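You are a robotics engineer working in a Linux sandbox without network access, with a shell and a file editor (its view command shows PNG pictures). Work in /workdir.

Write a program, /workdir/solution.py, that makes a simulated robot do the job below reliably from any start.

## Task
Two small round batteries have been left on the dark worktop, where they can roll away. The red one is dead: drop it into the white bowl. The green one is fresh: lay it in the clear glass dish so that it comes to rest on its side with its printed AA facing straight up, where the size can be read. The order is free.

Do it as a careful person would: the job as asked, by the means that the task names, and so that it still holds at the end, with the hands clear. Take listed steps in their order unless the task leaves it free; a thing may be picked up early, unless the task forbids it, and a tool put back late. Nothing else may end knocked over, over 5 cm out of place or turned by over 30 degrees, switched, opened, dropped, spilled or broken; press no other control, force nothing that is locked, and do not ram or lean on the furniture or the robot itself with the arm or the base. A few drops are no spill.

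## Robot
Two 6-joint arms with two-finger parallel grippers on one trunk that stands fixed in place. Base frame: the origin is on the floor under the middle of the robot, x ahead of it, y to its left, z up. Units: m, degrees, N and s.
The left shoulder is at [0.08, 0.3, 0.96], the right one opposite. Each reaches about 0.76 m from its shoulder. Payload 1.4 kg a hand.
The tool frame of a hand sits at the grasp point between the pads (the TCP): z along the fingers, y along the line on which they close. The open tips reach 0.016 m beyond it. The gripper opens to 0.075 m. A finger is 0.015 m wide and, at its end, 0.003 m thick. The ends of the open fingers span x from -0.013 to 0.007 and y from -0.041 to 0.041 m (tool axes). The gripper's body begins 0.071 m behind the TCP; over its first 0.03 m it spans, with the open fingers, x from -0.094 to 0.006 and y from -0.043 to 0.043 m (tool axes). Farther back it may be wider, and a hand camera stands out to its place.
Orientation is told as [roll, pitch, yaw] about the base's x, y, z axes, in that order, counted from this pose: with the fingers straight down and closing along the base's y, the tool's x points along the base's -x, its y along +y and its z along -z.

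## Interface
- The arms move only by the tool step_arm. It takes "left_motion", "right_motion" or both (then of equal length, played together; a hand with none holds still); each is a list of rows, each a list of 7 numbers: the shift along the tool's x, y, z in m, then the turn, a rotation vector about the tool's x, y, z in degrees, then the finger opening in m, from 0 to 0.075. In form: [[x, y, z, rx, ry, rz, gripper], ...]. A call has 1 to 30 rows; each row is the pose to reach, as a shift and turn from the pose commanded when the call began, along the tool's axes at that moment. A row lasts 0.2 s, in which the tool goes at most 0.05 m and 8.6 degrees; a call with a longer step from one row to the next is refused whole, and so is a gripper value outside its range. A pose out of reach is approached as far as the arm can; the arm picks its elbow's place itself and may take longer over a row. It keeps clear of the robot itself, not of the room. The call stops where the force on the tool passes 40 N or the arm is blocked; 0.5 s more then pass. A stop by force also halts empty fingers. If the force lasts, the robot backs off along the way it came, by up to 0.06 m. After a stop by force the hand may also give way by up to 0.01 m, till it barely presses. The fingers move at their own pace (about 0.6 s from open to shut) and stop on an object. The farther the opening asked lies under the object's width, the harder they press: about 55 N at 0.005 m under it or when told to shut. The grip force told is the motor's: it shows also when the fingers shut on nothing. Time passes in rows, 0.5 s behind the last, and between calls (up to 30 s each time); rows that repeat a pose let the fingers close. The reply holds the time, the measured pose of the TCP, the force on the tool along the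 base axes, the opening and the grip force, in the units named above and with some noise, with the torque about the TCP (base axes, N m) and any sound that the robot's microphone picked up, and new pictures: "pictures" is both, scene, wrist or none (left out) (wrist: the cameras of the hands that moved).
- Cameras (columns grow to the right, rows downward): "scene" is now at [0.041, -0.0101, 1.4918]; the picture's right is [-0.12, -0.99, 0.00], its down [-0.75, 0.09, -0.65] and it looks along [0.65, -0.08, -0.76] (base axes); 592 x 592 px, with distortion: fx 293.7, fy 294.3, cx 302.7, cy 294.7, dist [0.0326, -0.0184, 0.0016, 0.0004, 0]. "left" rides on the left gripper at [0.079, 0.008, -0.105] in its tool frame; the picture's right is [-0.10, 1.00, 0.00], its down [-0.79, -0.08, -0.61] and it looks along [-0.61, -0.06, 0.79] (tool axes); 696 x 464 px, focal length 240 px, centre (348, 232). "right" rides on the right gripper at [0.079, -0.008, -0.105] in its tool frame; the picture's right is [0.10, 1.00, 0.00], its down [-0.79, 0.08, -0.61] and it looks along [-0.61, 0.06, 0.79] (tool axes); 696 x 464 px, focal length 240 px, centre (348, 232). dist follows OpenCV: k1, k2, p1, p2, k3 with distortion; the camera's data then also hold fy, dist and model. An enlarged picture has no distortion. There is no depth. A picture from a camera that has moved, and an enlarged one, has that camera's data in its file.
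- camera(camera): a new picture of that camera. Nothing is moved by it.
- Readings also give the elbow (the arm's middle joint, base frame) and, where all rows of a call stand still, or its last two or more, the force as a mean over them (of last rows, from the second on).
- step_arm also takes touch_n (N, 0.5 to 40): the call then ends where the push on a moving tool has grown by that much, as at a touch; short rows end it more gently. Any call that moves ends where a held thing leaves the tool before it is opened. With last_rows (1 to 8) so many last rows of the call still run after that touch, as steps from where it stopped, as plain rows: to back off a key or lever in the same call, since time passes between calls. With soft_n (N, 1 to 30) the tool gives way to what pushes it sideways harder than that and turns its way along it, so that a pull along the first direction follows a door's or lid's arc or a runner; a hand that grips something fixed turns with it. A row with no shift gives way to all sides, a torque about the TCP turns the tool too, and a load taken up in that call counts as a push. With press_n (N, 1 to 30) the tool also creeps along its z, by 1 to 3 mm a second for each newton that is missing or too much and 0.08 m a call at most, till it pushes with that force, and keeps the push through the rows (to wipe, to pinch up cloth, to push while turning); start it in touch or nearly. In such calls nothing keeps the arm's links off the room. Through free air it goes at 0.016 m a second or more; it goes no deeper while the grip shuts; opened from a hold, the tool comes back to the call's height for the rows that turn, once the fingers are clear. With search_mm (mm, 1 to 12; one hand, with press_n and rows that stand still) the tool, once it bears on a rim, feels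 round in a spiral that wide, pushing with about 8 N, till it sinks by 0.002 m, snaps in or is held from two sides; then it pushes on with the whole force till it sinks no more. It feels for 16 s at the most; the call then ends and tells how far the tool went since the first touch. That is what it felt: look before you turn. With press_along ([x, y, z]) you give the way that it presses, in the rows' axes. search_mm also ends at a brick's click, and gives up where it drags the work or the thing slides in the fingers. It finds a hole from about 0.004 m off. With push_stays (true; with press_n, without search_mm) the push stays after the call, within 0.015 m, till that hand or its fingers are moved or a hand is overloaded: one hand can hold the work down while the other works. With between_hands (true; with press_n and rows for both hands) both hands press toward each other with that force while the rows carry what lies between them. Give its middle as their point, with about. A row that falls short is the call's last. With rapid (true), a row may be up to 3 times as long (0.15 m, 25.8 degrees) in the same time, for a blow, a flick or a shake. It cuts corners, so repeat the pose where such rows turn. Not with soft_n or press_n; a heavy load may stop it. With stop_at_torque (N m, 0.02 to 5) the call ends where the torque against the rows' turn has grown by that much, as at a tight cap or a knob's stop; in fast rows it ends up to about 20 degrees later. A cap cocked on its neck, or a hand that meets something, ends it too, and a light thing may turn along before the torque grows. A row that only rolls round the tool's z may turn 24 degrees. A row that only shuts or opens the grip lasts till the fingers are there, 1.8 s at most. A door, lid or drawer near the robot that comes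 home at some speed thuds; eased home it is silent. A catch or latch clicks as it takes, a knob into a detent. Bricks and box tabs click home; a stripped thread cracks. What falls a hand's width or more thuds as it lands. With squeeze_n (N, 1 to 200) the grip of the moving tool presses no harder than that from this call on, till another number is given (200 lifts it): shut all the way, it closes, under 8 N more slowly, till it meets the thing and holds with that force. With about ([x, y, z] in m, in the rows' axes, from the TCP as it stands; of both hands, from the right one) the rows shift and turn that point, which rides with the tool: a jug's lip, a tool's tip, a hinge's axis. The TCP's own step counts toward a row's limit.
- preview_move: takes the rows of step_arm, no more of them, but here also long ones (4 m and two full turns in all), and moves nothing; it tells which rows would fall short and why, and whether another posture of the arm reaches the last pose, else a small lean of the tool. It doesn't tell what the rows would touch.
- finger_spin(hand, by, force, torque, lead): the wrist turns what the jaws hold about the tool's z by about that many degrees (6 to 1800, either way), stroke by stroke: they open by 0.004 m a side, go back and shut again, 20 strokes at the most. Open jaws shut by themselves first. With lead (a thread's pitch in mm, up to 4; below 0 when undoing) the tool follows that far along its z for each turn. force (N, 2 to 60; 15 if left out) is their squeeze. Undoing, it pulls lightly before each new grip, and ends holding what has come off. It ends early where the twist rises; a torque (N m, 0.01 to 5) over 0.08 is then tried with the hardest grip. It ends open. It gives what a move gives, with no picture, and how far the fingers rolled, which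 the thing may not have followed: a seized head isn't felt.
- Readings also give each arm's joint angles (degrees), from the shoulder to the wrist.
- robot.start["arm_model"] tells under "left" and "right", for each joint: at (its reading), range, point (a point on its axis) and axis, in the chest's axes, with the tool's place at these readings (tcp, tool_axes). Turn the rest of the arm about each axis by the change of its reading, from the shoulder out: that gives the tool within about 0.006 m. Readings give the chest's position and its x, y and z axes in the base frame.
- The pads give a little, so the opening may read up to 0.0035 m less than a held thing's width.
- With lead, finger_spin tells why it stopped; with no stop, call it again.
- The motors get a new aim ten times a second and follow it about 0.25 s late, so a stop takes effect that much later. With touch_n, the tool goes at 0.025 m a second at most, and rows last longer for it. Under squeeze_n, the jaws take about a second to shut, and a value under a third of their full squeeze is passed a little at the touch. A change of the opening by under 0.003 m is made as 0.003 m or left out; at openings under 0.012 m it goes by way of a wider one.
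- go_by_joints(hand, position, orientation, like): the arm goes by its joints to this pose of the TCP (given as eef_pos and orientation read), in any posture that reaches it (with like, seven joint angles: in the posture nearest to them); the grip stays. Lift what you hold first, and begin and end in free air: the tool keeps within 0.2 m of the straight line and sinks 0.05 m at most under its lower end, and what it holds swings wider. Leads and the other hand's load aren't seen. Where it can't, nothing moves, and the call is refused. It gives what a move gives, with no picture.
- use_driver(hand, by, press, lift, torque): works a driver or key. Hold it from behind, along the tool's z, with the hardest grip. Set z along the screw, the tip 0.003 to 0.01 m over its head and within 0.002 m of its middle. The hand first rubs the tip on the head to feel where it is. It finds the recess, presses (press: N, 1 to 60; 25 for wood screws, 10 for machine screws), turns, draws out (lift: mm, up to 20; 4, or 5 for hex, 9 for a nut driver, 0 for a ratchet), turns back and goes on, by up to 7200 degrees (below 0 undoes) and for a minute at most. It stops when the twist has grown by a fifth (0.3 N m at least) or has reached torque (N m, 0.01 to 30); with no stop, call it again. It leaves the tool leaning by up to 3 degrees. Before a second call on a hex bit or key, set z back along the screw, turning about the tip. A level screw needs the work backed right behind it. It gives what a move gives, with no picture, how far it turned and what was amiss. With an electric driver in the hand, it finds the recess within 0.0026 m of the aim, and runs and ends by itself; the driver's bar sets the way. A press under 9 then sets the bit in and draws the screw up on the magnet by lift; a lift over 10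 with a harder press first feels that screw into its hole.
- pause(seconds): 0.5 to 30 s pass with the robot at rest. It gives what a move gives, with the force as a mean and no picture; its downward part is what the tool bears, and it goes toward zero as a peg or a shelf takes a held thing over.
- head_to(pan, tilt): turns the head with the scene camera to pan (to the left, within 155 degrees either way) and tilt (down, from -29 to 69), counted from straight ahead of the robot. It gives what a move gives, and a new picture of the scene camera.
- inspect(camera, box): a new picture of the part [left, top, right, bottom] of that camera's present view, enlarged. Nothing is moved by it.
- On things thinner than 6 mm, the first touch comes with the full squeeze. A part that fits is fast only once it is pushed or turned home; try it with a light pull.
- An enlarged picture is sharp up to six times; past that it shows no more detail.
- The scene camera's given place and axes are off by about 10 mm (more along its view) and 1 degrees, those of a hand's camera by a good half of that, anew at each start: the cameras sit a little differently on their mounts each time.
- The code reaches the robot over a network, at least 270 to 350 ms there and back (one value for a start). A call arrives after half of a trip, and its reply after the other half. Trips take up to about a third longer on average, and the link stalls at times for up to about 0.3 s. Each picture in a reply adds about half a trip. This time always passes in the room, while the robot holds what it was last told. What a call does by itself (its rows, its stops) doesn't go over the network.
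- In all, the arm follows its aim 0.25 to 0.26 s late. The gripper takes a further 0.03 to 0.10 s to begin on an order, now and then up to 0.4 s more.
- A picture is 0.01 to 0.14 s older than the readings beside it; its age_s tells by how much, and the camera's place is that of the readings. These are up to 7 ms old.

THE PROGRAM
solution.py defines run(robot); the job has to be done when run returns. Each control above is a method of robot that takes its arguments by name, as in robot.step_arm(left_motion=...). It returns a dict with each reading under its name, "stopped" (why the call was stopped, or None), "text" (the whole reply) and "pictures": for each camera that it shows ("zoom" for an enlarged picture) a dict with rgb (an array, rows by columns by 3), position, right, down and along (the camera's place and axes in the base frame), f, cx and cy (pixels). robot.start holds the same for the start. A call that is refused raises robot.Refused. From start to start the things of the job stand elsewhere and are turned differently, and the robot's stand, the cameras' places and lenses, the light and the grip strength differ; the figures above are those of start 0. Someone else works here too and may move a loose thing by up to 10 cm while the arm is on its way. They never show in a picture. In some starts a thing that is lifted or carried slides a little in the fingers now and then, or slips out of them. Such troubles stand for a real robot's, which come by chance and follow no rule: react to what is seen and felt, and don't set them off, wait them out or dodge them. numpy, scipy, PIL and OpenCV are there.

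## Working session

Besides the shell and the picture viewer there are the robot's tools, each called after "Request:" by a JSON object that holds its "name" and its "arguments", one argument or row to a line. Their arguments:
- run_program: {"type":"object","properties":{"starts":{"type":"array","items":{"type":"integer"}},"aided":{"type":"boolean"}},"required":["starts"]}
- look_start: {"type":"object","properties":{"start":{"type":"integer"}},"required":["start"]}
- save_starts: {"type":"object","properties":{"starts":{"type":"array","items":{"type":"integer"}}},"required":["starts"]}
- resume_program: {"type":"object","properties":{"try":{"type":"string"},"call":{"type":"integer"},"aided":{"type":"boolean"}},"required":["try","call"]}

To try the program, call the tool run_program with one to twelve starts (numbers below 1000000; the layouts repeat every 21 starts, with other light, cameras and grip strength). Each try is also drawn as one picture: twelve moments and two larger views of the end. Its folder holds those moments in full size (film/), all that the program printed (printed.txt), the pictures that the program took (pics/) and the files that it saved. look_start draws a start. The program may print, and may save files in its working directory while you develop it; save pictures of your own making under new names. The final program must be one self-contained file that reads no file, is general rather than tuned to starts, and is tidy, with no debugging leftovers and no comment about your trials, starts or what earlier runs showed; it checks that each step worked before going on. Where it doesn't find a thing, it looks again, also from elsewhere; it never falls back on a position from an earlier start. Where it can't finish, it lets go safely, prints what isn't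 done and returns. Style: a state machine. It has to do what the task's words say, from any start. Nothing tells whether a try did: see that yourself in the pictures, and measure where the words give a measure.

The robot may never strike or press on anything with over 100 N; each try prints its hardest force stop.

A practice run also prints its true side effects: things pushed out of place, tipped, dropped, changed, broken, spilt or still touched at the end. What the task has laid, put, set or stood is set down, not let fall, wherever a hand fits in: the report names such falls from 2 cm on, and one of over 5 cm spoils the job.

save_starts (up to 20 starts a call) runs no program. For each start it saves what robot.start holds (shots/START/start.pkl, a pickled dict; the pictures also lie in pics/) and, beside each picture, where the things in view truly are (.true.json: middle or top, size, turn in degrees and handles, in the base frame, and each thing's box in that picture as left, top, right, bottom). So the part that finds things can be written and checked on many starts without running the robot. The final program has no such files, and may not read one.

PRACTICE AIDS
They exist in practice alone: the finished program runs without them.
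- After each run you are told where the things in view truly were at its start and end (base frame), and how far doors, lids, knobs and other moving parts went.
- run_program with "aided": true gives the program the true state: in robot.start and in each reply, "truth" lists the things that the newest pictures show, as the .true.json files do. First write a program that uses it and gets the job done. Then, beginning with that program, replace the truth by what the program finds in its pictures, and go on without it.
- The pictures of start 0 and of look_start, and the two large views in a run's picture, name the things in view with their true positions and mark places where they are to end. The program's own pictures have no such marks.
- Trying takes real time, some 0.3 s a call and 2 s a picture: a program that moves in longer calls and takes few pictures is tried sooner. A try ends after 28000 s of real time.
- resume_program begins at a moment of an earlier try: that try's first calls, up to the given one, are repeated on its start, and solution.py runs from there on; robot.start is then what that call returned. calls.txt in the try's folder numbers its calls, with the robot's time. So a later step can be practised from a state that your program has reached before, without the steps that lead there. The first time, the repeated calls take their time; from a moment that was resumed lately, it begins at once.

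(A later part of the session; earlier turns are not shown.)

```bash
cd /workdir; cat dev/p1_base.py dev/p2_battery.py dev/p3_label.py
```

```text
"""Drops the red battery into the white bowl and lays the green one in the glass dish with its AA up.

The head camera surveys the worktop and a hand camera guides each grasp. The green battery is held by its
two ends, so that tilting the hand rolls it; where one tilt is not enough, it is set down and taken again.
"""
from collections import namedtuple
from enum import Enum, auto

import cv2
import numpy as np
from scipy import ndimage, stats
from scipy.optimize import least_squares
from scipy.spatial.transform import Rotation

UP = np.array([0.0, 0.0, 1.0])
FINGERS_DOWN = np.diag([-1.0, 1.0, -1.0])
SIDE = {"left": 1, "right": -1}

WORKTOP = 0.905                     # nominal height; each hand finds its own reading of it by sight and touch
RADIUS, HALF_LENGTH = 0.0071, 0.0252
SLEEVE = (-0.0142, 0.0243)          # coloured part, along the axis from the plus to the minus end


def unit(v):
    return v / np.linalg.norm(v, axis=-1, keepdims=True)


def wrap(angle):
    return (angle + 180.0) % 360.0 - 180.0


def heading(degrees):
    a = np.radians(degrees)
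    return np.stack([np.cos(a), np.sin(a), 0 * a], -1)


def bearing(v):
    return np.degrees(np.arctan2(v[..., 1], v[..., 0]))


def roll_of(axis, face):
    """The angle about a lying battery's axis by which `face` is turned away from up."""
    return np.degrees(np.arctan2((np.cross(UP, face) * axis).sum(-1), face[..., 2]))


def turn(axis, degrees):
    return Rotation.from_rotvec(unit(np.asarray(axis, float)) * degrees, degrees=True).as_matrix()


def turn_between(a, b):
    """The smallest rotation that takes direction a to direction b."""
    return Rotation.align_vectors([b], [a])[0].as_matrix()


def hand_axes(yaw, tilt):
    """Tool axes with a level closing line; a positive tilt lowers the hand camera."""
    yaw, tilt = np.broadcast_arrays(yaw, tilt)
    angles = np.stack([yaw, -tilt], -1).reshape(-1, 2)
    axes = Rotation.from_euler("ZY", angles, degrees=True).as_matrix() @ FINGERS_DOWN
    return axes.reshape(yaw.shape + (3, 3))


def yaw_and_tilt(axes):
    yaw = bearing(axes[:, 1]) - 90
    return yaw, np.degrees(np.arctan2(axes[:, 2] @ heading(yaw), -axes[2, 2]))


class View:
    """A picture together with its camera."""

    def __init__(self, picture):
        self.rgb = np.asarray(picture["rgb"], np.float32)
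        self.position = np.array(picture["position"], float)
        axes = np.array([picture[k] for k in ("right", "down", "along")], float)
        self.axes = Rotation.from_matrix(axes).as_matrix()
        self.f = np.array([picture["f"], picture.get("fy", picture["f"])], float)
        self.centre = np.array([picture["cx"], picture["cy"]], float) - 0.5
        self.dist = np.array(picture.get("dist", np.zeros(5)), float)
        self.size = np.array(self.rgb.shape[1::-1])

    def _distort(self, p):
        k1, k2, p1, p2, k3 = self.dist
        x, y = p[..., 0], p[..., 1]
        r2 = np.minimum(x * x + y * y, 3.0)
        gain = 1 + r2 * (k1 + r2 * (k2 + r2 * k3))
        return np.stack([x * gain + 2 * p1 * x * y + p2 * (r2 + 2 * x * x),
                         y * gain + 2 * p2 * x * y + p1 * (r2 + 2 * y * y)], -1)

    def project(self, points):
        local = (points - self.position) @ self.axes.T
        flat = local[..., :2] / np.maximum(local[..., 2:], 1e-3)
        return (self._distort(flat) if self.dist.any() else flat) * self.f + self.centre

    def ray(self, pixel):
        seen = (np.asarray(pixel, float) - self.centre) / self.f
        flat = seen.copy()
        for _ in range(8):
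            flat += seen - self._distort(flat)
        return unit(np.concatenate([flat, np.ones_like(flat[..., :1])], -1) @ self.axes)

    def on_level(self, pixel, height):
        ray = self.ray(pixel)
        return self.position + ray * (height - self.position[2]) / np.minimum(ray[..., 2:], -1e-3)

    def shows(self, pixel, margin=0):
        return ((pixel >= margin) & (pixel <= self.size - 1 - margin)).all(-1)


def zoom_box(pixel, frame, zoom):
    size = np.round(frame / zoom)
    corner = np.clip(np.round(pixel - size / 2), 0, frame - size)
    return [int(v) for v in (*corner, *(corner + size))]


def sample(image, pixel):
    return ndimage.map_coordinates(image, [pixel[..., 1], pixel[..., 0]], order=1, mode="nearest")


# ---------------------------------------------------------------- seeing a battery

class Battery:
    """A battery's middle, its axis from plus to minus, and where its AA faces (None if unseen)."""

    def __init__(self, centre, axis, face=None):
        self.centre, self.axis, self.face = centre, axis, face

    def roll(self):
        return roll_of(self.axis, self.face)

    def spine(self):
        return self.centre + np.linspace(-HALF_LENGTH, HALF_LENGTH, 11)[:, None] * self.axis

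    def surface(self, eye, along, around):
        """Barrel points; `around` counts in degrees from the side that faces the eye."""
        front = eye - self.centre
        front = unit(front - self.axis * (front @ self.axis))
        along, around = np.broadcast_arrays(along, np.radians(around))
        normal = np.cos(around)[..., None] * front + np.sin(around)[..., None] * np.cross(self.axis, front)
        return self.centre + along[..., None] * self.axis + RADIUS * normal

    def outline(self, eye, count=14):
        """The border of the coloured sleeve as seen from the eye: two flanks and two arcs."""
        graze = np.degrees(np.arccos(min(0.9, RADIUS / np.linalg.norm(np.cross(eye - self.centre, self.axis)))))
        share = (np.arange(count) + 0.5) / count
        along, around = SLEEVE[0] + share * (SLEEVE[1] - SLEEVE[0]), (2 * share - 1) * graze
        same = np.ones(count)
        return self.surface(eye, np.array([along, same * SLEEVE[1], along[::-1], same * SLEEVE[0]]),
                            np.array([-graze * same, around, graze * same, -around]))


def colourfulness(view, colour):
    red, green, blue = np.moveaxis(view.rgb, -1, 0)
    return green - np.maximum(red, blue) if colour == "green" else red - np.maximum(green, blue)


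def colour_blobs(view, colour, join):
    """Masks of the strongly coloured patches, the largest first."""
    strength = cv2.GaussianBlur(colourfulness(view, colour), (0, 0), 0.6)
    share = strength / (cv2.GaussianBlur(view.rgb.max(-1), (0, 0), 0.6) + 10)
    mask = ((strength > 8) & (share > (0.13 if colour == "green" else 0.36))).astype(np.uint8)
    kernel = cv2.getStructuringElement(cv2.MORPH_ELLIPSE, (2 * join + 1,) * 2)
    count, labels, sizes, _ = cv2.connectedComponentsWithStats(cv2.morphologyEx(mask, cv2.MORPH_CLOSE, kernel))
    order = 1 + np.argsort(-sizes[1:count, cv2.CC_STAT_AREA])
    return [labels == k for k in order[:40] if sizes[k, cv2.CC_STAT_AREA] >= 5]


def moments(polygon):
    m = cv2.moments(np.asarray(polygon, np.float32).reshape(-1, 2))
    area = max(m["m00"], 1e-6)
    spread = np.array([m["mu20"], m["mu11"], m["mu11"], m["mu02"]]) / area ** 2
    return area, np.array([m["m10"], m["m01"]]) / area, spread


def guess_battery(view, blob, axes):
    """The pose, among the given axes, whose sleeve has the blob's size and shape."""
    area, middle, spread = moments(cv2.convexHull(np.argwhere(blob)[:, ::-1].astype(np.int32)))
    ray = view.ray(middle)
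    sleeve_middle = view.position + 0.2 * ray
    shapes = []
    for axis in axes:
        trial = Battery(sleeve_middle - axis * np.mean(SLEEVE), axis)
        shapes.append(moments(cv2.convexHull(
            view.project(trial.outline(view.position, 6)).reshape(-1, 2).astype(np.float32))))
    best = int(np.argmin([np.linalg.norm(shape[2] - spread) for shape in shapes]))
    distance = 0.2 * np.sqrt(shapes[best][0] / area)
    sleeve_middle = view.position + distance * ray + 0.2 * (ray - view.ray(shapes[best][1]))
    both = [Battery(sleeve_middle - sign * axes[best] * np.mean(SLEEVE), sign * axes[best]) for sign in (1, -1)]
    return max(both, key=lambda battery: cap_brightness(view, battery))


def cap_brightness(view, battery):
    along, around = np.meshgrid(np.linspace(-0.021, -0.015, 5), np.linspace(-55, 55, 7))
    return np.median(sample(view.rgb.min(-1), view.project(battery.surface(view.position, along, around))))


def edge_offsets(image, points, normals, reach):
    """How far along each normal the image falls most steeply, and by how much."""
    steps = np.arange(-reach - 1, reach + 1.1, 0.5)
    profile = sample(image, points[..., None, :] + steps[:, None] * normals[..., None, :])
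    fall = profile[..., :-2] - profile[..., 2:]
    peak = fall[..., 1:-1].argmax(-1)[..., None] + 1
    before, at, after = (np.take_along_axis(fall, peak + k, -1)[..., 0] for k in (-1, 0, 1))
    fine = np.clip((after - before) / np.maximum(2 * (2 * at - before - after), 1e-6), -0.5, 0.5)
    return steps[1:-1][peak[..., 0]] + 0.5 * fine, at


def fit_battery(view, colour, battery, level=None):
    """Snaps the sleeve's outline to the picture. Returns the pose and the share of outline that agrees.

    The axis is drawn towards lying level, and the middle towards the height `level` if given.
    The colour's bleeding past the true edge is fitted along with the pose.
    """
    strength = colourfulness(view, colour)
    radius = RADIUS * view.f[0] / np.linalg.norm(battery.centre - view.position)
    image = cv2.GaussianBlur(np.sqrt(np.maximum(strength, 0) + 6), (0, 0), 0.5 + radius / 60)
    noise = 0.25 + radius / 120
    for reach in (0.5, 0.3, 0.15, 0.1):
        points = view.project(battery.outline(view.position))
        tangents = unit(np.gradient(points, axis=1))
        normals = tangents[..., ::-1] * [1, -1]
        normals *= np.sign((normals[0, 0] @ (points[0, 0] - points[2, -1])))
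        offsets, falls = edge_offsets(image, points, normals, max(2.0, round(reach * radius)))
        edges = points + offsets[..., None] * normals
        weights = np.clip(falls / max(np.median(falls), 0.05), 0, 1) * view.shows(points, 2)
        start, sideways = battery, unit(np.cross(UP, battery.axis))

        def pose(x):
            return Battery(start.centre + 0.001 * x[:3], unit(start.axis + 0.02 * (x[3] * sideways + x[4] * UP)))

        def misses(x):
            return ((view.project(pose(x).outline(view.position)) - edges) * normals).sum(-1) + x[5]

        def residuals(x):
            miss = misses(x) / noise
            robust = np.sign(miss) * np.sqrt(np.log1p(miss ** 2)) * weights
            lying = pose(x).axis[2] / (0.05 if level is None else 0.005)
            height = 0.0 if level is None else (pose(x).centre[2] - level) / 0.001
            return np.r_[robust.ravel(), lying, height, x[5] / 0.3]

        x = least_squares(residuals, np.zeros(6), method="lm", max_nfev=120).x
        battery = pose(x)
    return battery, float(np.mean((np.abs(misses(x)) < 3 * noise) & (weights > 0.3) & (falls > 0.15)))


def sight_battery(view, colour, near, level=None):
    """The battery in an enlarged picture, or None. `near` is the expected pose, tried if the blobs fail."""
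    radius = RADIUS * view.f[0] / np.linalg.norm(near.centre - view.position)
    blobs = [blob for blob in colour_blobs(view, colour, int(radius / 4) + 1)[:3] if blob.sum() > 1.5 * radius ** 2]
    guesses = [guess_battery(view, blob, heading(np.arange(0.0, 180.0, 5.0))) for blob in blobs] + [near]
    for guess in guesses:
        battery, quality = fit_battery(view, colour, guess, level)
        if VERBOSE: print("     fit", colour, np.round(battery.centre * 1000, 1), np.round(bearing(battery.axis), 1), np.round(battery.axis[2], 3), round(quality, 2), guess is near)  # DEV
        if quality > 0.6 and abs(battery.centre[2] - near.centre[2]) < 0.04:
            return battery
    return None


ALONG = np.arange(-0.013, 0.023, 0.0002)
AROUND = np.arange(-70, 71)


def label_pattern():
    """The white print on the unrolled sleeve: a row per degree, the AA's middle in row 180."""
    sheet = np.zeros((360, len(ALONG)), np.float32)

    def fill(corners, value):
        points = [((0.001 * mm - ALONG[0]) / 0.0002, 180 + degrees) for mm, degrees in corners]
        cv2.fillPoly(sheet, [np.int32(np.round(8 * np.array(points)))], value, shift=3)

    for middle in (-1.0, 4.6):
        fill([(middle - 2.6, 40), (middle - 1.6, -40), (middle + 1.6, -40), (middle + 2.6, 40)], 1)
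        fill([(middle - 0.35, 14), (middle, -22), (middle + 0.35, 14)], 0)
        fill([(middle - 0.55, 40), (middle - 0.45, 29), (middle + 0.45, 29), (middle + 0.55, 40)], 0)
    spans = (-9.9, -8.9), (-8.2, -3.5), (-2.9, 0.9), (1.8, 5.9), (6.6, 10.5), (11.4, 15.4), (15.4, 19.8)
    for letter, span in zip("IONBURY", spans):
        glyph = cv2.putText(np.zeros((90, 90), np.uint8), letter, (10, 70), cv2.FONT_HERSHEY_SIMPLEX, 2, 1, 9)
        left, top, width, height = cv2.boundingRect(glyph)
        first, last = np.searchsorted(ALONG, 0.001 * np.array(span))
        sheet[231:270, first:last] = cv2.resize(np.float32(glyph[top:top + height, left:left + width]),
                                                (int(last - first), 39), interpolation=cv2.INTER_AREA)
    return sheet


def lettering(sheet):
    """Keeps what changes along the barrel within a few millimetres, as print does and highlights do not."""
    return ndimage.gaussian_filter(sheet, (1.5, 1.5)) - ndimage.gaussian_filter(sheet, (1.5, 20))


LABEL = lettering(label_pattern())


def read_label(view, battery):
    """The direction in which the AA faces, and whether any print was seen.

    With no print in sight, the direction is the middle of those that would hide it.
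    """
    pixel = view.project(battery.surface(view.position, ALONG, AROUND[:, None]))
    red, green = (sample(view.rgb[..., k], pixel) for k in (0, 1))
    greenness = np.clip((green - red) / (green + 10), 0, 1)
    plain = ndimage.gaussian_filter(np.percentile(greenness, 80, axis=1), 2)[:, None]
    weight = np.cos(np.radians(AROUND))[:, None] ** 2 * view.shows(pixel)
    seen = -lettering(greenness)
    angles = np.arange(-180, 180)
    expected = 0.8 * plain * LABEL[(180 + AROUND - angles[:, None]) % 360]
    gain = (weight * expected * (2 * seen - expected)).sum((1, 2)) / (weight * plain ** 2).sum()
    printed = gain.max() > 0.0006
    angle = angles[gain.argmax()] if printed else 155.0
    if VERBOSE: print("label", angle, gain.max())  # DEV
    return unit(battery.surface(view.position, np.array(0.0), angle) - battery.centre), printed
```

```bash
cd /workdir; cat dev/p4_vessel.py dev/p5_arm.py
```

```text
# ---------------------------------------------------------------- seeing the bowl, the dish and the worktop

CELL = 0.002
AREA = np.stack(np.meshgrid(np.arange(0.18, 0.86, CELL), np.arange(-0.6, 0.6, CELL), indexing="ij"), -1)


def cells(points):
    index = np.rint((points[..., :2] - AREA[0, 0]) / CELL).astype(int)
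    return np.clip(index[..., 0], 0, AREA.shape[0] - 1), np.clip(index[..., 1], 0, AREA.shape[1] - 1)


def disc(radius):
    return cv2.getStructuringElement(cv2.MORPH_ELLIPSE, (2 * round(radius / CELL) + 1,) * 2)


def footprint(points, spare):
    """The cells within `spare` of the points' convex hull."""
    corners = cv2.convexHull(np.int32(np.stack(cells(points)[::-1], -1)))
    return cv2.dilate(cv2.fillConvexPoly(np.zeros(AREA.shape[:2], np.uint8), corners, 1), disc(spare)) > 0


def top_view(view, height):
    """The picture laid on a level plane, and which cells it covers."""
    pixel = view.project(np.dstack([AREA, np.full(AREA.shape[:2], height)])).astype(np.float32)
    image = cv2.GaussianBlur(view.rgb, (0, 0), 0.3)
    return cv2.remap(image, pixel, None, cv2.INTER_LINEAR, borderMode=cv2.BORDER_REPLICATE), view.shows(pixel)


def slopes(image, blur):
    return np.gradient(cv2.GaussianBlur(np.log(image.mean(-1) + 5), (0, 0), blur))


def circle_evidence(view, radius, height):
    """For each cell, how well faint or strong edges line up with a circle around it (0 to 1)."""
    image, seen = top_view(view, height)
    gx, gy = slopes(image, 0.7)
    scale = seen / (gx * gx + gy * gy + 0.012 ** 2)
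    reach = int(radius / CELL) + 5
    x, y = np.mgrid[-reach:reach + 1, -reach:reach + 1] * CELL
    ring = np.exp(-0.5 * ((np.hypot(x, y) - radius) / 0.0015) ** 2)
    twice = 2 * np.arctan2(y, x)
    parts = ((gx * gx - gy * gy, np.cos(twice)), (2 * gx * gy, np.sin(twice)))
    return sum(cv2.filter2D(np.float32(part * scale), -1, np.float32(ring * wave / ring.sum()),
                            borderType=cv2.BORDER_CONSTANT) for part, wave in parts)


class Vessel:
    """A round vessel: its wall as (radius, height) from floor to rim, and the circles that show of it."""

    def __init__(self, name, wall, circles, white, least_score):
        self.name, self.wall, self.circles = name, np.array(wall), circles
        self.white, self.least_score = white, least_score
        self.floor, (self.radius, self.height) = wall[0][1], wall[-1]
        self.centre = None

    def holds(self, point):
        return self.centre is not None and np.linalg.norm(point[:2] - self.centre) < self.radius - RADIUS

    def rim(self):
        return np.r_[self.centre, WORKTOP + self.height] + self.radius * heading(np.arange(0.0, 360.0, 15.0))

    def find(self, view, within=np.inf):
        """The vessel's middle in this picture, no farther than `within` from its last place, or None."""
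        score = sum(weight * circle_evidence(view, radius, WORKTOP + height) for radius, height, weight in self.circles)
        image, _ = top_view(view, WORKTOP + self.height)
        pale = cv2.blur(np.float32(image.min(-1) > 1.6 * np.percentile(view.rgb.mean(-1), 25)), (45, 45))
        tinted = cv2.blur(np.float32(np.ptp(image, axis=-1) > 0.4 * image.max(-1) + 4), (45, 45))
        score = score * (1 - tinted) * np.clip(2 * pale if self.white else 3 - 3 * pale, 0, 1)
        if self.centre is not None:
            score = score * (np.linalg.norm(AREA - self.centre, axis=-1) < within)
        best = np.unravel_index(score.argmax(), score.shape)
        if VERBOSE: print("     vessel", self.name, AREA[best], round(score[best], 2), "old", None if self.centre is None else round(score[cells(self.centre)], 2))  # DEV
        return AREA[best] if score[best] > self.least_score else None


def bare_worktop(view):
    """The largest plain, dark stretch in the picture, and each cell's distance behind its front edge."""
    image, seen = top_view(view, WORKTOP)
    steep, grey = np.hypot(*slopes(image, 1.5)), cv2.blur(image.mean(-1), (5, 5))
    shade = grey / np.percentile(grey[seen], 35)
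    plain = seen & (steep < 3.5 * np.median(steep[np.abs(shade - 1) < 0.2])) & (shade > 0.55) & (shade < 1.8)
    labels = cv2.connectedComponents(cv2.morphologyEx(np.uint8(plain), cv2.MORPH_OPEN, disc(0.008)), connectivity=4)[1]
    bare = labels == 1 + np.bincount(labels.ravel())[1:].argmax()
    columns = np.flatnonzero(bare.any(0))[::5]
    slope, front = stats.siegelslopes(AREA[bare.argmax(0)[columns], 0, 0], AREA[0, columns, 1])
    return bare, AREA[..., 0] - front - slope * AREA[..., 1]


# ---------------------------------------------------------------- arms, hands and cameras

PINCH = np.array([0.002, 0.0, 0.0118])  # where a battery's axis goes: on the pads, the tips within its girth
WIDE, NARROW = 0.068, 0.036             # openings for a grasp by the ends and across the barrel
FRICTION = np.array([0.15, 0.6, 0.4, 0.55, 0.4, 0.3])   # degrees by which the joints trail their command


class Reach:
    """Closed-form kinematics of an arm: base yaw, three pitch joints, wrist yaw and wrist roll."""

    def __init__(self, model, chest):
        used = [k for k, axis in enumerate(model["axis"]) if np.linalg.norm(axis) > 0.5]
        axis, point = np.array(model["axis"])[used], np.array(model["point"])[used] + chest
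        tcp, tool = np.array(model["tcp"]) + chest, np.array(model["tool_axes"]).T
        self.model = axis, point, np.array(model["at"])[used], tcp, tool
        self.limits = np.array(model["range"])[used]
        self.base = point[0] * [1, 1, 0]
        wrist = point[4] + axis[4] * ((point[5] - point[4]) @ axis[4])
        self.wrist = tool.T @ (wrist - tcp)
        outward = np.cross(axis[1], UP)
        chain = np.array([complex(p[2], (p - self.base) @ outward) for p in (*point[1:4], wrist)])
        self.shoulder, self.links = chain[0], np.abs(np.diff(chain))
        self.signs = np.sign([axis[0][2], 1, 1, 1, axis[4] @ outward, axis[5] @ tool[:, 2]])
        self.zero = np.zeros(6)
        self.zero = np.array(model["at"])[used] - self.joints(tcp, tool)

    def pose(self, joints):
        axis, point, at, position, axes = self.model
        for k in range(5, -1, -1):
            rotation = turn(axis[k], joints[k] - at[k])
            position, axes = point[k] + rotation @ (position - point[k]), rotation @ axes
        return position, axes

    def plane(self, position, axes):
        """The wrist's place, and the level directions along and across the plane of the arm."""
        wrist = position + axes @ self.wrist - self.base
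        outward = unit(wrist * [1, 1, 0])
        return wrist, outward, np.cross(UP, outward)

    def joints(self, position, axes):
        wrist, outward, across = self.plane(position, axes)
        x, y, z = np.moveaxis((axes * across[..., None]).sum(-2), -1, 0)
        last = axes[..., 2, 2] + 1j * (axes[..., 2] * outward).sum(-1)
        last = last / np.abs(last)
        span = wrist[..., 2] + 1j * (wrist * outward).sum(-1) - self.links[2] * last - self.shoulder
        upper, lower = self.links[:2]
        elbow = np.arccos(np.clip((np.abs(span) ** 2 - upper ** 2 - lower ** 2) / (2 * upper * lower), -1, 1))
        shoulder = np.angle(span / (upper + lower * np.exp(1j * elbow)))
        angles = [np.arctan2(outward[..., 1], outward[..., 0]), shoulder, elbow,
                  np.angle(last * np.exp(-1j * (shoulder + elbow))), np.arcsin(np.clip(z, -1, 1)), np.arctan2(x, y)]
        return np.degrees(np.stack(angles, -1)) * self.signs + self.zero

    def margin(self, point, axes):
        """Degrees to the nearest joint limit with PINCH at the point; a nearly straight elbow counts as one."""
        joints = self.joints(point - axes @ PINCH, axes)
        to_limits = np.minimum(joints - self.limits[:, 0], self.limits[:, 1] - joints).min(-1)
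        return np.minimum(to_limits, joints[..., 2] - self.zero[2] - 10)

    def lean_in(self, point, axes, spare=3.5):
        """The tool pose with PINCH at the point, leaned in the arm's plane no more than reaching it takes."""
        leans = np.outer(np.arange(0, 60, 0.5), [1, -1]).ravel()
        leaned = Rotation.from_rotvec(np.outer(leans, -self.plane(point, axes)[2]), degrees=True).as_matrix() @ axes
        margins = self.margin(point, leaned)
        axes = leaned[np.argmax(margins >= min(spare, margins.max()))]
        return point - axes @ PINCH, axes

    def off_radial(self, point, yaw):
        return wrap(yaw - bearing(point - self.base))


class Hand:
    """One arm with its gripper and camera. Points are places for PINCH; poses are those of the tool."""

    def __init__(self, robot, name):
        self.robot, self.name = robot, name
        self.offset = np.zeros(3)               # added to the readings, so that they agree with the head camera
        self.read(robot.start)
        self.aim = self.position, self.axes     # the pose last commanded
        self.shift_readings(np.zeros(3))
        self.play = np.zeros(6)                 # how far each joint's command has taken up its friction, -1 to 1
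        self.opening = WIDE
        self.camera = View(robot.start["pictures"][name])
        self.camera.position = self.axes.T @ (self.camera.position - self.position)
        self.camera.axes = self.camera.axes @ self.axes
        self.camera_error = np.zeros(3)

    def read(self, reply):
        self.position = np.array(reply[self.name + "_eef_pos"]) + self.offset
        angles = reply[self.name + "_orientation"]
        self.axes = Rotation.from_euler("xyz", angles, degrees=True).as_matrix() @ FINGERS_DOWN
        self.width = reply[self.name + "_grip_width"]

    def shift_readings(self, shift):
        self.offset, self.position = self.offset + shift, self.position + shift
        self.aim = self.aim[0] + shift, self.aim[1]
        self.reach = Reach(self.robot.start["arm_model"][self.name], self.robot.start["chest position"] + self.offset)

    @property
    def point(self):
        return self.position + self.axes @ PINCH

    def lag(self):
        return self.reach.joints(*self.aim) - self.reach.joints(self.position, self.axes)

    def send(self, poses, **options):
        """Plays poses as rows. Returns False if the arm was stopped or fell short."""
        for first in range(0, len(poses), 30):
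            chunk, (origin, frame) = poses[first:first + 30], self.aim
            rows = [[*(frame.T @ (position - origin)).tolist(),
                     *Rotation.from_matrix(frame.T @ axes).as_rotvec(degrees=True).tolist(), float(self.opening)]
                    for position, axes in chunk]
            reply = self.robot.step_arm(**{self.name + "_motion": rows}, **options)
            self.read(reply)
            if reply["stopped"] or "out of reach" in reply["text"]:
                self.aim, self.play = (self.position, self.axes), np.zeros(6)
                print("STOP", reply["stopped"], [l for l in reply["text"].splitlines() if "reach" in l])  # DEV
                return False
            for change in np.diff([self.reach.joints(*pose) for pose in [self.aim, *chunk]], axis=0):
                self.play = np.clip(self.play + change / FRICTION, -1, 1)
            self.aim = chunk[-1]
        if VERBOSE: print("   ", self.name[0], reply["t"], len(poses), np.round(self.point * 1000, 1), "q", np.round(self.reach.joints(self.position, self.axes), 2), "lag", np.round(self.lag(), 2), "play", np.round(self.play, 1), reply[self.name + "_contact_force"], self.width)  # DEV
        return True

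    def follow(self, poses, stride=0.03):
        """Goes through poses in rows of at most `stride` metres."""
        rows, (start, start_axes) = [], self.aim
        for position, axes in poses:
            twist = Rotation.from_matrix(axes @ start_axes.T).as_rotvec(degrees=True)
            count = int(max(np.linalg.norm(position - start) / stride, np.linalg.norm(twist) / 6.5)) + 1
            for share in np.arange(1, count + 1) / count:
                rows.append((start + share * (position - start),
                             Rotation.from_rotvec(share * twist, degrees=True).as_matrix() @ start_axes))
            start, start_axes = position, axes
        return self.send(rows + rows[-1:])

    def shift_joints(self, change):
        joints = self.reach.joints(*self.aim)
        (before, axes_before), (after, axes_after) = self.reach.pose(joints), self.reach.pose(joints + change)
        return self.follow([(self.aim[0] + after - before, axes_after @ axes_before.T @ self.aim[1])], stride=0.01)

    def step_to(self, point, axes):
        """A short move from where the hand has truly got to, with the joints' friction made up for."""
        change = self.reach.joints(*self.reach.lean_in(point, axes, 2.0)) - self.reach.joints(self.position, self.axes)
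        return self.shift_joints(change + (np.abs(change) > 0.05) * (np.sign(change) - self.play) * FRICTION)

    def settle(self, point, axes, tolerance, tries):
        """Brings the readings to the point. Returns False if the arm was stopped."""
        for _ in range(tries):
            if not self.step_to(point, axes):
                return False
            if np.linalg.norm(point - self.point) < tolerance:
                break
        return True

    def relax(self, lag):
        """Takes the strain off the joints, so that friction holds them still; `lag` is that of free motion."""
        return self.shift_joints(lag - self.play * FRICTION - self.lag())

    def nudge(self, shift, stride=0.01):
        return self.follow([(self.aim[0] + shift, self.aim[1])], stride)

    def rise(self, height):
        point, axes = self.aim[0] + self.aim[1] @ PINCH, self.aim[1]
        lifts = np.arange(0.01, height - point[2] + 0.01, 0.01)
        return not len(lifts) or self.follow([self.reach.lean_in(point + lift * UP, axes, 2.0) for lift in lifts])

    def grip(self, opening, **options):
        self.opening = opening
        return self.send([self.aim] * 4, **options)

    def look(self, point=None):
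        """The camera's whole picture, or the part around a point."""
        if point is None:
            picture = self.robot.camera(camera=self.name)["pictures"][self.name]
        else:
            pixel = self.camera.project(self.axes.T @ (point - self.position) - self.camera_error)
            picture = self.robot.inspect(camera=self.name, box=zoom_box(pixel, self.camera.size, 3))["pictures"]["zoom"]
        view = View(picture)
        self.axes = view.axes.T @ self.camera.axes
        self.position = view.position + self.offset - self.axes @ self.camera.position
        view.position = view.position + self.offset + self.axes @ self.camera_error
        return view

    def sight_fingertips(self):
        """How far the camera sits from its stated place, judged by the open fingertips, and a score."""
        view = self.look(self.point)
        view.position, view.axes = self.camera.position, self.camera.axes
        return fit_fingertips(view, self.width)


def fit_fingertips(view, width):
    """The camera shift (tool axes) that lays the fingers' known outline on their dark image, and a score."""
    depth = np.array([0.002, 0.004, 0.007, 0.01, 0.014, 0.018, 0.022])
    back = np.stack([0.007 + 0 * depth, 0.0028 + 0.185 * depth, 0.016 - depth], -1)
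    depth = np.array([0.011, 0.009, 0.007, 0.005, 0.003])
    pad = np.stack([-0.003 - 0.93 * depth, 0 * depth, 0.016 - depth], -1)
    tip = np.array([[0.007, y, 0.016] for y in (0.0012, 0.0015, 0.0018, 0.0021)])
    points, normals = [], []
    for side in (1, -1):
        middle = view.project(np.array([0.004, side * (width / 2 + 0.001), 0.006]))
        for edge in (back, pad, tip):
            edge = (edge + [0, width / 2, 0]) * [1, side, 1]
            pixel = view.project(edge)
            normal = unit(pixel[-1] - pixel[0])[::-1] * [1, -1]
            points.append(edge)
            normals.append(np.tile(normal * np.sign(normal @ (pixel.mean(0) - middle)), (len(edge), 1)))
    points, normals = np.vstack(points), np.vstack(normals)
    best = np.zeros(3)
    for step, count, blur in ((0.0011, 19, 2.3), (0.0002, 10, 1.1)):
        rows, columns = slopes(view.rgb, blur)
        shifts = best + step * (np.indices((2 * count + 1,) * 3).reshape(3, -1).T - count)
        pixel = view.project(points - shifts[:, None])
        rise = sample(columns, pixel) * normals[:, 0] + sample(rows, pixel) * normals[:, 1]
        scores = (rise / (np.abs(rise) + 0.04 / blur)).mean(-1)
        best = shifts[scores.argmax()]
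    return best, float(scores.max())


class Head:
    """The scene camera."""

    def __init__(self, robot):
        self.robot, self.whole = robot, None

    def turn(self, pan, tilt):
        self.whole = View(self.robot.head_to(pan=pan, tilt=tilt)["pictures"]["scene"])
        return self.whole

    def look(self, point=None):
        if point is None:
            self.whole = View(self.robot.camera(camera="scene")["pictures"]["scene"])
            return self.whole
        box = zoom_box(self.whole.project(point), self.whole.size, 6)
        return View(self.robot.inspect(camera="scene", box=box)["pictures"]["zoom"])
```

```bash
cd /workdir; cat dev/p6_plan.py
```

```text
# ---------------------------------------------------------------- what stands where

class Scene:
    """The worktop and the things on it, where the head camera sees them."""

    def __init__(self):
        self.vessels = {
            "red": Vessel("white bowl", [(0.032, 0.007), (0.055, 0.025), (0.07, 0.063)],
                          [(0.071, 0.063, 1.0)], True, 0.55),
            "green": Vessel("glass dish", [(0.07, 0.005), (0.08, 0.046)],
                            [(0.082, 0.046, 0.6), (0.073, 0.005, 0.4)], False, 0.36)}
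        self.batteries = {"red": None, "green": None}
        self.clutter = self.inland = None

    def floor(self, point):
        """The height above the worktop of what a battery lies on at this point."""
        return max([vessel.floor for vessel in self.vessels.values() if vessel.holds(point)], default=0.0)

    def level(self, point):
        return WORKTOP + self.floor(point) + RADIUS

    def map_clutter(self, view, bare):
        """Whatever is neither bare worktop nor one of the job's things counts as clutter."""
        known = bare | (self.inland < 0.01)
        for vessel in self.vessels.values():
            rim = vessel.rim()
            known |= footprint(np.vstack([rim, view.on_level(view.project(rim), WORKTOP)]), 0.014)
        for battery in filter(None, self.batteries.values()):
            known |= footprint(view.on_level(view.project(battery.spine()), WORKTOP), 0.02)
        self.clutter = cv2.morphologyEx(np.uint8(~known), cv2.MORPH_OPEN, disc(0.006)) > 0

    def heights(self, colour):
        """How high each cell stands in the way of handling this battery; -1 where nothing does."""
        heights = np.where(self.clutter, 0.04, -1.0)
        for other, battery in self.batteries.items():
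            if other != colour and battery:
                heights[footprint(battery.spine(), RADIUS)] = self.floor(battery.centre) + 2 * RADIUS
        for vessel in self.vessels.values():
            radius = np.linalg.norm(AREA - vessel.centre, axis=-1)
            wall = (radius > vessel.wall[0, 0]) & (radius < vessel.radius + 0.004)
            heights[wall] = np.interp(radius[wall] + 0.002, *vessel.wall.T)
        return np.float32(heights)


# ---------------------------------------------------------------- choosing grasps, places and paths

TOLERANCE = 7.0                         # degrees by which the AA may face away from straight up
YAW_STEP, ROLL_STEP = 15.0, 2.5
YAWS, ROLLS = np.arange(0.0, 360.0, YAW_STEP), np.arange(0.0, 360.0, ROLL_STEP)
TILTS = np.arange(-22.5, 45.1, ROLL_STEP)
MARGINS = {0.002: 6.0, 0.008: 1.5, 0.016: 0.4}      # the cost of passing closer; one more grasp costs 1

Grasp = namedtuple("Grasp", "hand turn tilt opening")
Place = namedtuple("Place", "point axes")


def hand_shape(opening):
    """Points on the fingers, the gripper's body and the camera: tool axes, from PINCH."""
    points = [[x, y, -0.071] for x in np.linspace(-0.094, 0.006, 7) for y in (-0.043, 0.0, 0.043)]
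    points += [[x, y, -0.095] for x in np.linspace(0.02, 0.1, 7) for y in (-0.02, 0.02)]
    for depth in (0.0, 0.008, 0.017, 0.028, 0.04, 0.054, 0.07):
        outer = opening / 2 + 0.003 + 0.185 * depth + 2.6 * depth ** 2
        points += [[x, side * y, 0.016 - depth] for side in (1, -1) for y in (opening / 2, outer)
                   for x in np.linspace(0.007, -0.003 - 0.93 * depth, 2 + int(depth / 0.018))]
    return np.array(points) - PINCH


def step_index(angle, step):
    return np.rint(angle / step).astype(int) % round(360 / step)


class Planner:
    """Weighs the ways to get one battery to its goal, with stops to set it down and grasp it anew."""

    def __init__(self, scene, hands, colour):
        self.scene, self.hands, self.colour = scene, hands, colour
        heights = scene.heights(colour)
        self.walls = {margin: cv2.dilate(heights, disc(margin)) + margin for margin in MARGINS}
        self.spots, spot_costs, self.goals = self.find_spots(heights)
        self.stances = {}
        for hand in hands:
            spot, yaw, tilt = (grid.ravel() for grid in np.meshgrid(np.arange(len(self.spots)), YAWS, TILTS))
            costs = self.stance_costs(hand, self.spots[spot], yaw, tilt, WIDE) + spot_costs[spot]
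            usable = costs < 3
            self.stances[hand] = spot[usable], yaw[usable], tilt[usable], costs[usable]
        self.values = self.costs_to_go()

    def find_spots(self, heights):
        """Where the battery may be let go: points, their costs, and which of them are its goal."""
        scene, spots = self.scene, []
        goal = scene.vessels[self.colour]
        middle = np.r_[goal.centre, scene.level(goal.centre)]
        if self.colour == "red":
            spots += [(middle + drop * UP, 200 * drop ** 2, True) for drop in (0.012, 0.025, 0.04, 0.055)]
        else:
            spots += [(middle, 0.0, True)] + [(middle + 0.02 * heading(a), 0.15, True) for a in range(0, 360, 60)]
        room = np.minimum(ndimage.distance_transform_edt(heights < 0) * CELL, scene.inland - 0.02)
        for place in AREA[::20, ::20].reshape(-1, 2):
            point = np.r_[place, WORKTOP + RADIUS]
            handy = min(np.linalg.norm(place - hand.reach.base[:2]) for hand in self.hands) < 0.5
            if handy and abs(place[1]) < 0.3 and room[cells(point)] > 0.05 and not scene.floor(point):
                spots.append((point, 0.1 + 10 * max(0.0, 0.08 - room[cells(point)]), False))
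        return tuple(np.array(column) for column in zip(*spots))

    def overlaps(self, points, margin):
        return points[..., 2] - WORKTOP < self.walls[margin][cells(points)]

    def stance_costs(self, hand, points, yaws, tilts, opening):
        """How awkward it is to hold the hand so: near joint limits, near things, or steeply turned."""
        axes = hand_axes(yaws, tilts)
        spare = np.minimum(hand.reach.margin(points, axes), hand.reach.margin(points + 0.012 * UP, axes))
        sideways = hand.reach.off_radial(points, yaws)
        costs = np.maximum(0, 8 - spare) / 10 + 0.2 * (sideways / 90) ** 2 + 0.25 * ((tilts - 15) / 30) ** 4
        costs[(spare < 3) | (np.abs(sideways) > 105)] = np.inf
        usable = np.isfinite(costs)
        shape = points[usable, None] + hand_shape(opening) @ axes[usable].transpose(0, 2, 1)
        for margin, cost in MARGINS.items():
            touching = self.overlaps(shape, margin).sum(-1)
            costs[usable] += cost * np.where(touching, 1 + 0.05 * touching, 0)
        return costs

    def costs_to_go(self):
        """For each spot, battery yaw and roll: the cost of finishing from there with grasps by the ends."""
        values = np.full((len(self.spots), len(YAWS), len(ROLLS)), np.inf)
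        miss = np.abs(wrap(ROLLS)) / TOLERANCE * (self.colour == "green")
        values[self.goals] = np.where(miss < 0.8, 1.5 * miss ** 2, np.inf)
        for _ in range(6):
            for spot, yaw, tilt, cost in self.stances.values():
                for sense in (1, -1):
                    lying = spot[:, None], step_index(yaw + 90 * sense, YAW_STEP)[:, None]
                    rolls = step_index(ROLLS - sense * tilt[:, None], ROLL_STEP)
                    holding = (cost[:, None] + values[(*lying, rolls)]).min(0, initial=np.inf)
                    np.minimum.at(values, (*lying, rolls), 1 + cost[:, None] + holding)
        return values

    def best_place(self, hand, held, start):
        """The cheapest way to put down a battery that sits in the hand as `held`, and its cost."""
        spot, yaw, tilt, cost = self.stances[hand]
        if not len(spot):
            return None, np.inf
        axes = hand_axes(yaw, tilt)
        axis, face = axes @ held.axis, axes @ held.face
        dropped = self.goals[spot] & (self.colour == "red")
        cost = (cost + np.where(dropped, 0, (axis[:, 2] / 0.08) ** 2)
                + 0.5 * np.linalg.norm(self.spots[spot] - start, axis=-1)
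                + self.values[spot, step_index(bearing(axis), YAW_STEP), step_index(roll_of(axis, face), ROLL_STEP)])
        best = cost.argmin()
        return Place(self.spots[spot[best]], axes[best]), cost[best]

    def best_grasp(self, battery, failed):
        """The grasp that leads to the goal at least cost, or None; those like the failed ones cost more."""
        best, least = None, 14.0
        points = np.tile(battery.centre, (len(TILTS), 1))
        for hand in self.hands:
            for swing, opening in ((90, WIDE), (-90, WIDE), (0, NARROW), (180, NARROW)):
                yaws = np.full(len(TILTS), bearing(battery.axis) + swing)
                costs = self.stance_costs(hand, points, yaws, TILTS, opening)
                for tilt, axes, cost in zip(TILTS, hand_axes(yaws, TILTS), costs):
                    sight_line = battery.centre + np.outer(np.linspace(0.2, 1, 25), axes @ (hand.camera.position - PINCH))
                    cost += 0.6 * self.overlaps(sight_line, 0.002).any()
                    cost += sum(old.hand is hand and old.turn == swing and abs(old.tilt - tilt) < 10 for old in failed)
                    if cost < least:
                        held = Battery(PINCH, axes.T @ battery.axis, axes.T @ battery.face)
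                        cost += self.best_place(hand, held, battery.centre)[1]
                        if cost < least:
                            best, least = Grasp(hand, swing, tilt, opening), cost
        if VERBOSE: print("  grasp", best and (best.hand.name, *best[1:]), round(least, 2), len(self.spots))  # DEV
        return best

    def path(self, hand, point, axes, lowest, load=np.zeros((0, 3))):
        """Poses from where the hand is to above the point, each as low as clears all things and `lowest`."""
        start, (yaw, tilt), (end_yaw, end_tilt) = hand.point, yaw_and_tilt(hand.axes), yaw_and_tilt(axes)
        swing = (hand.reach.off_radial(point, end_yaw) - hand.reach.off_radial(start, yaw)
                 + bearing(point - hand.reach.base) - bearing(start - hand.reach.base))
        count = int(max(np.linalg.norm((point - start)[:2]) / 0.018, abs(swing) / 5, abs(end_tilt - tilt) / 5)) + 2
        shares = np.linspace(0, 1, count)
        places = (start + np.outer(shares, point - start)) * [1, 1, 0]
        turns = hand_axes(yaw + shares * swing, tilt + shares * (end_tilt - tilt))
        shape = np.vstack([hand_shape(max(hand.width, 0.02)), load])
        heights = np.maximum(WORKTOP + lowest, start[2] - 0.02 * np.arange(count))
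        for k in range(count):
            for _ in range(20):
                place = places[k] + heights[k] * UP
                body = place + shape @ hand.reach.lean_in(place, turns[k])[1].T
                if not self.overlaps(body, 0.016).any() and body[:, 2].min() > WORKTOP + 0.016:
                    break
                heights[k] += 0.006
        heights = ndimage.maximum_filter1d(heights, 3)
        return [hand.reach.lean_in(place + height * UP, turned) for place, height, turned in zip(places, heights, turns)]
```

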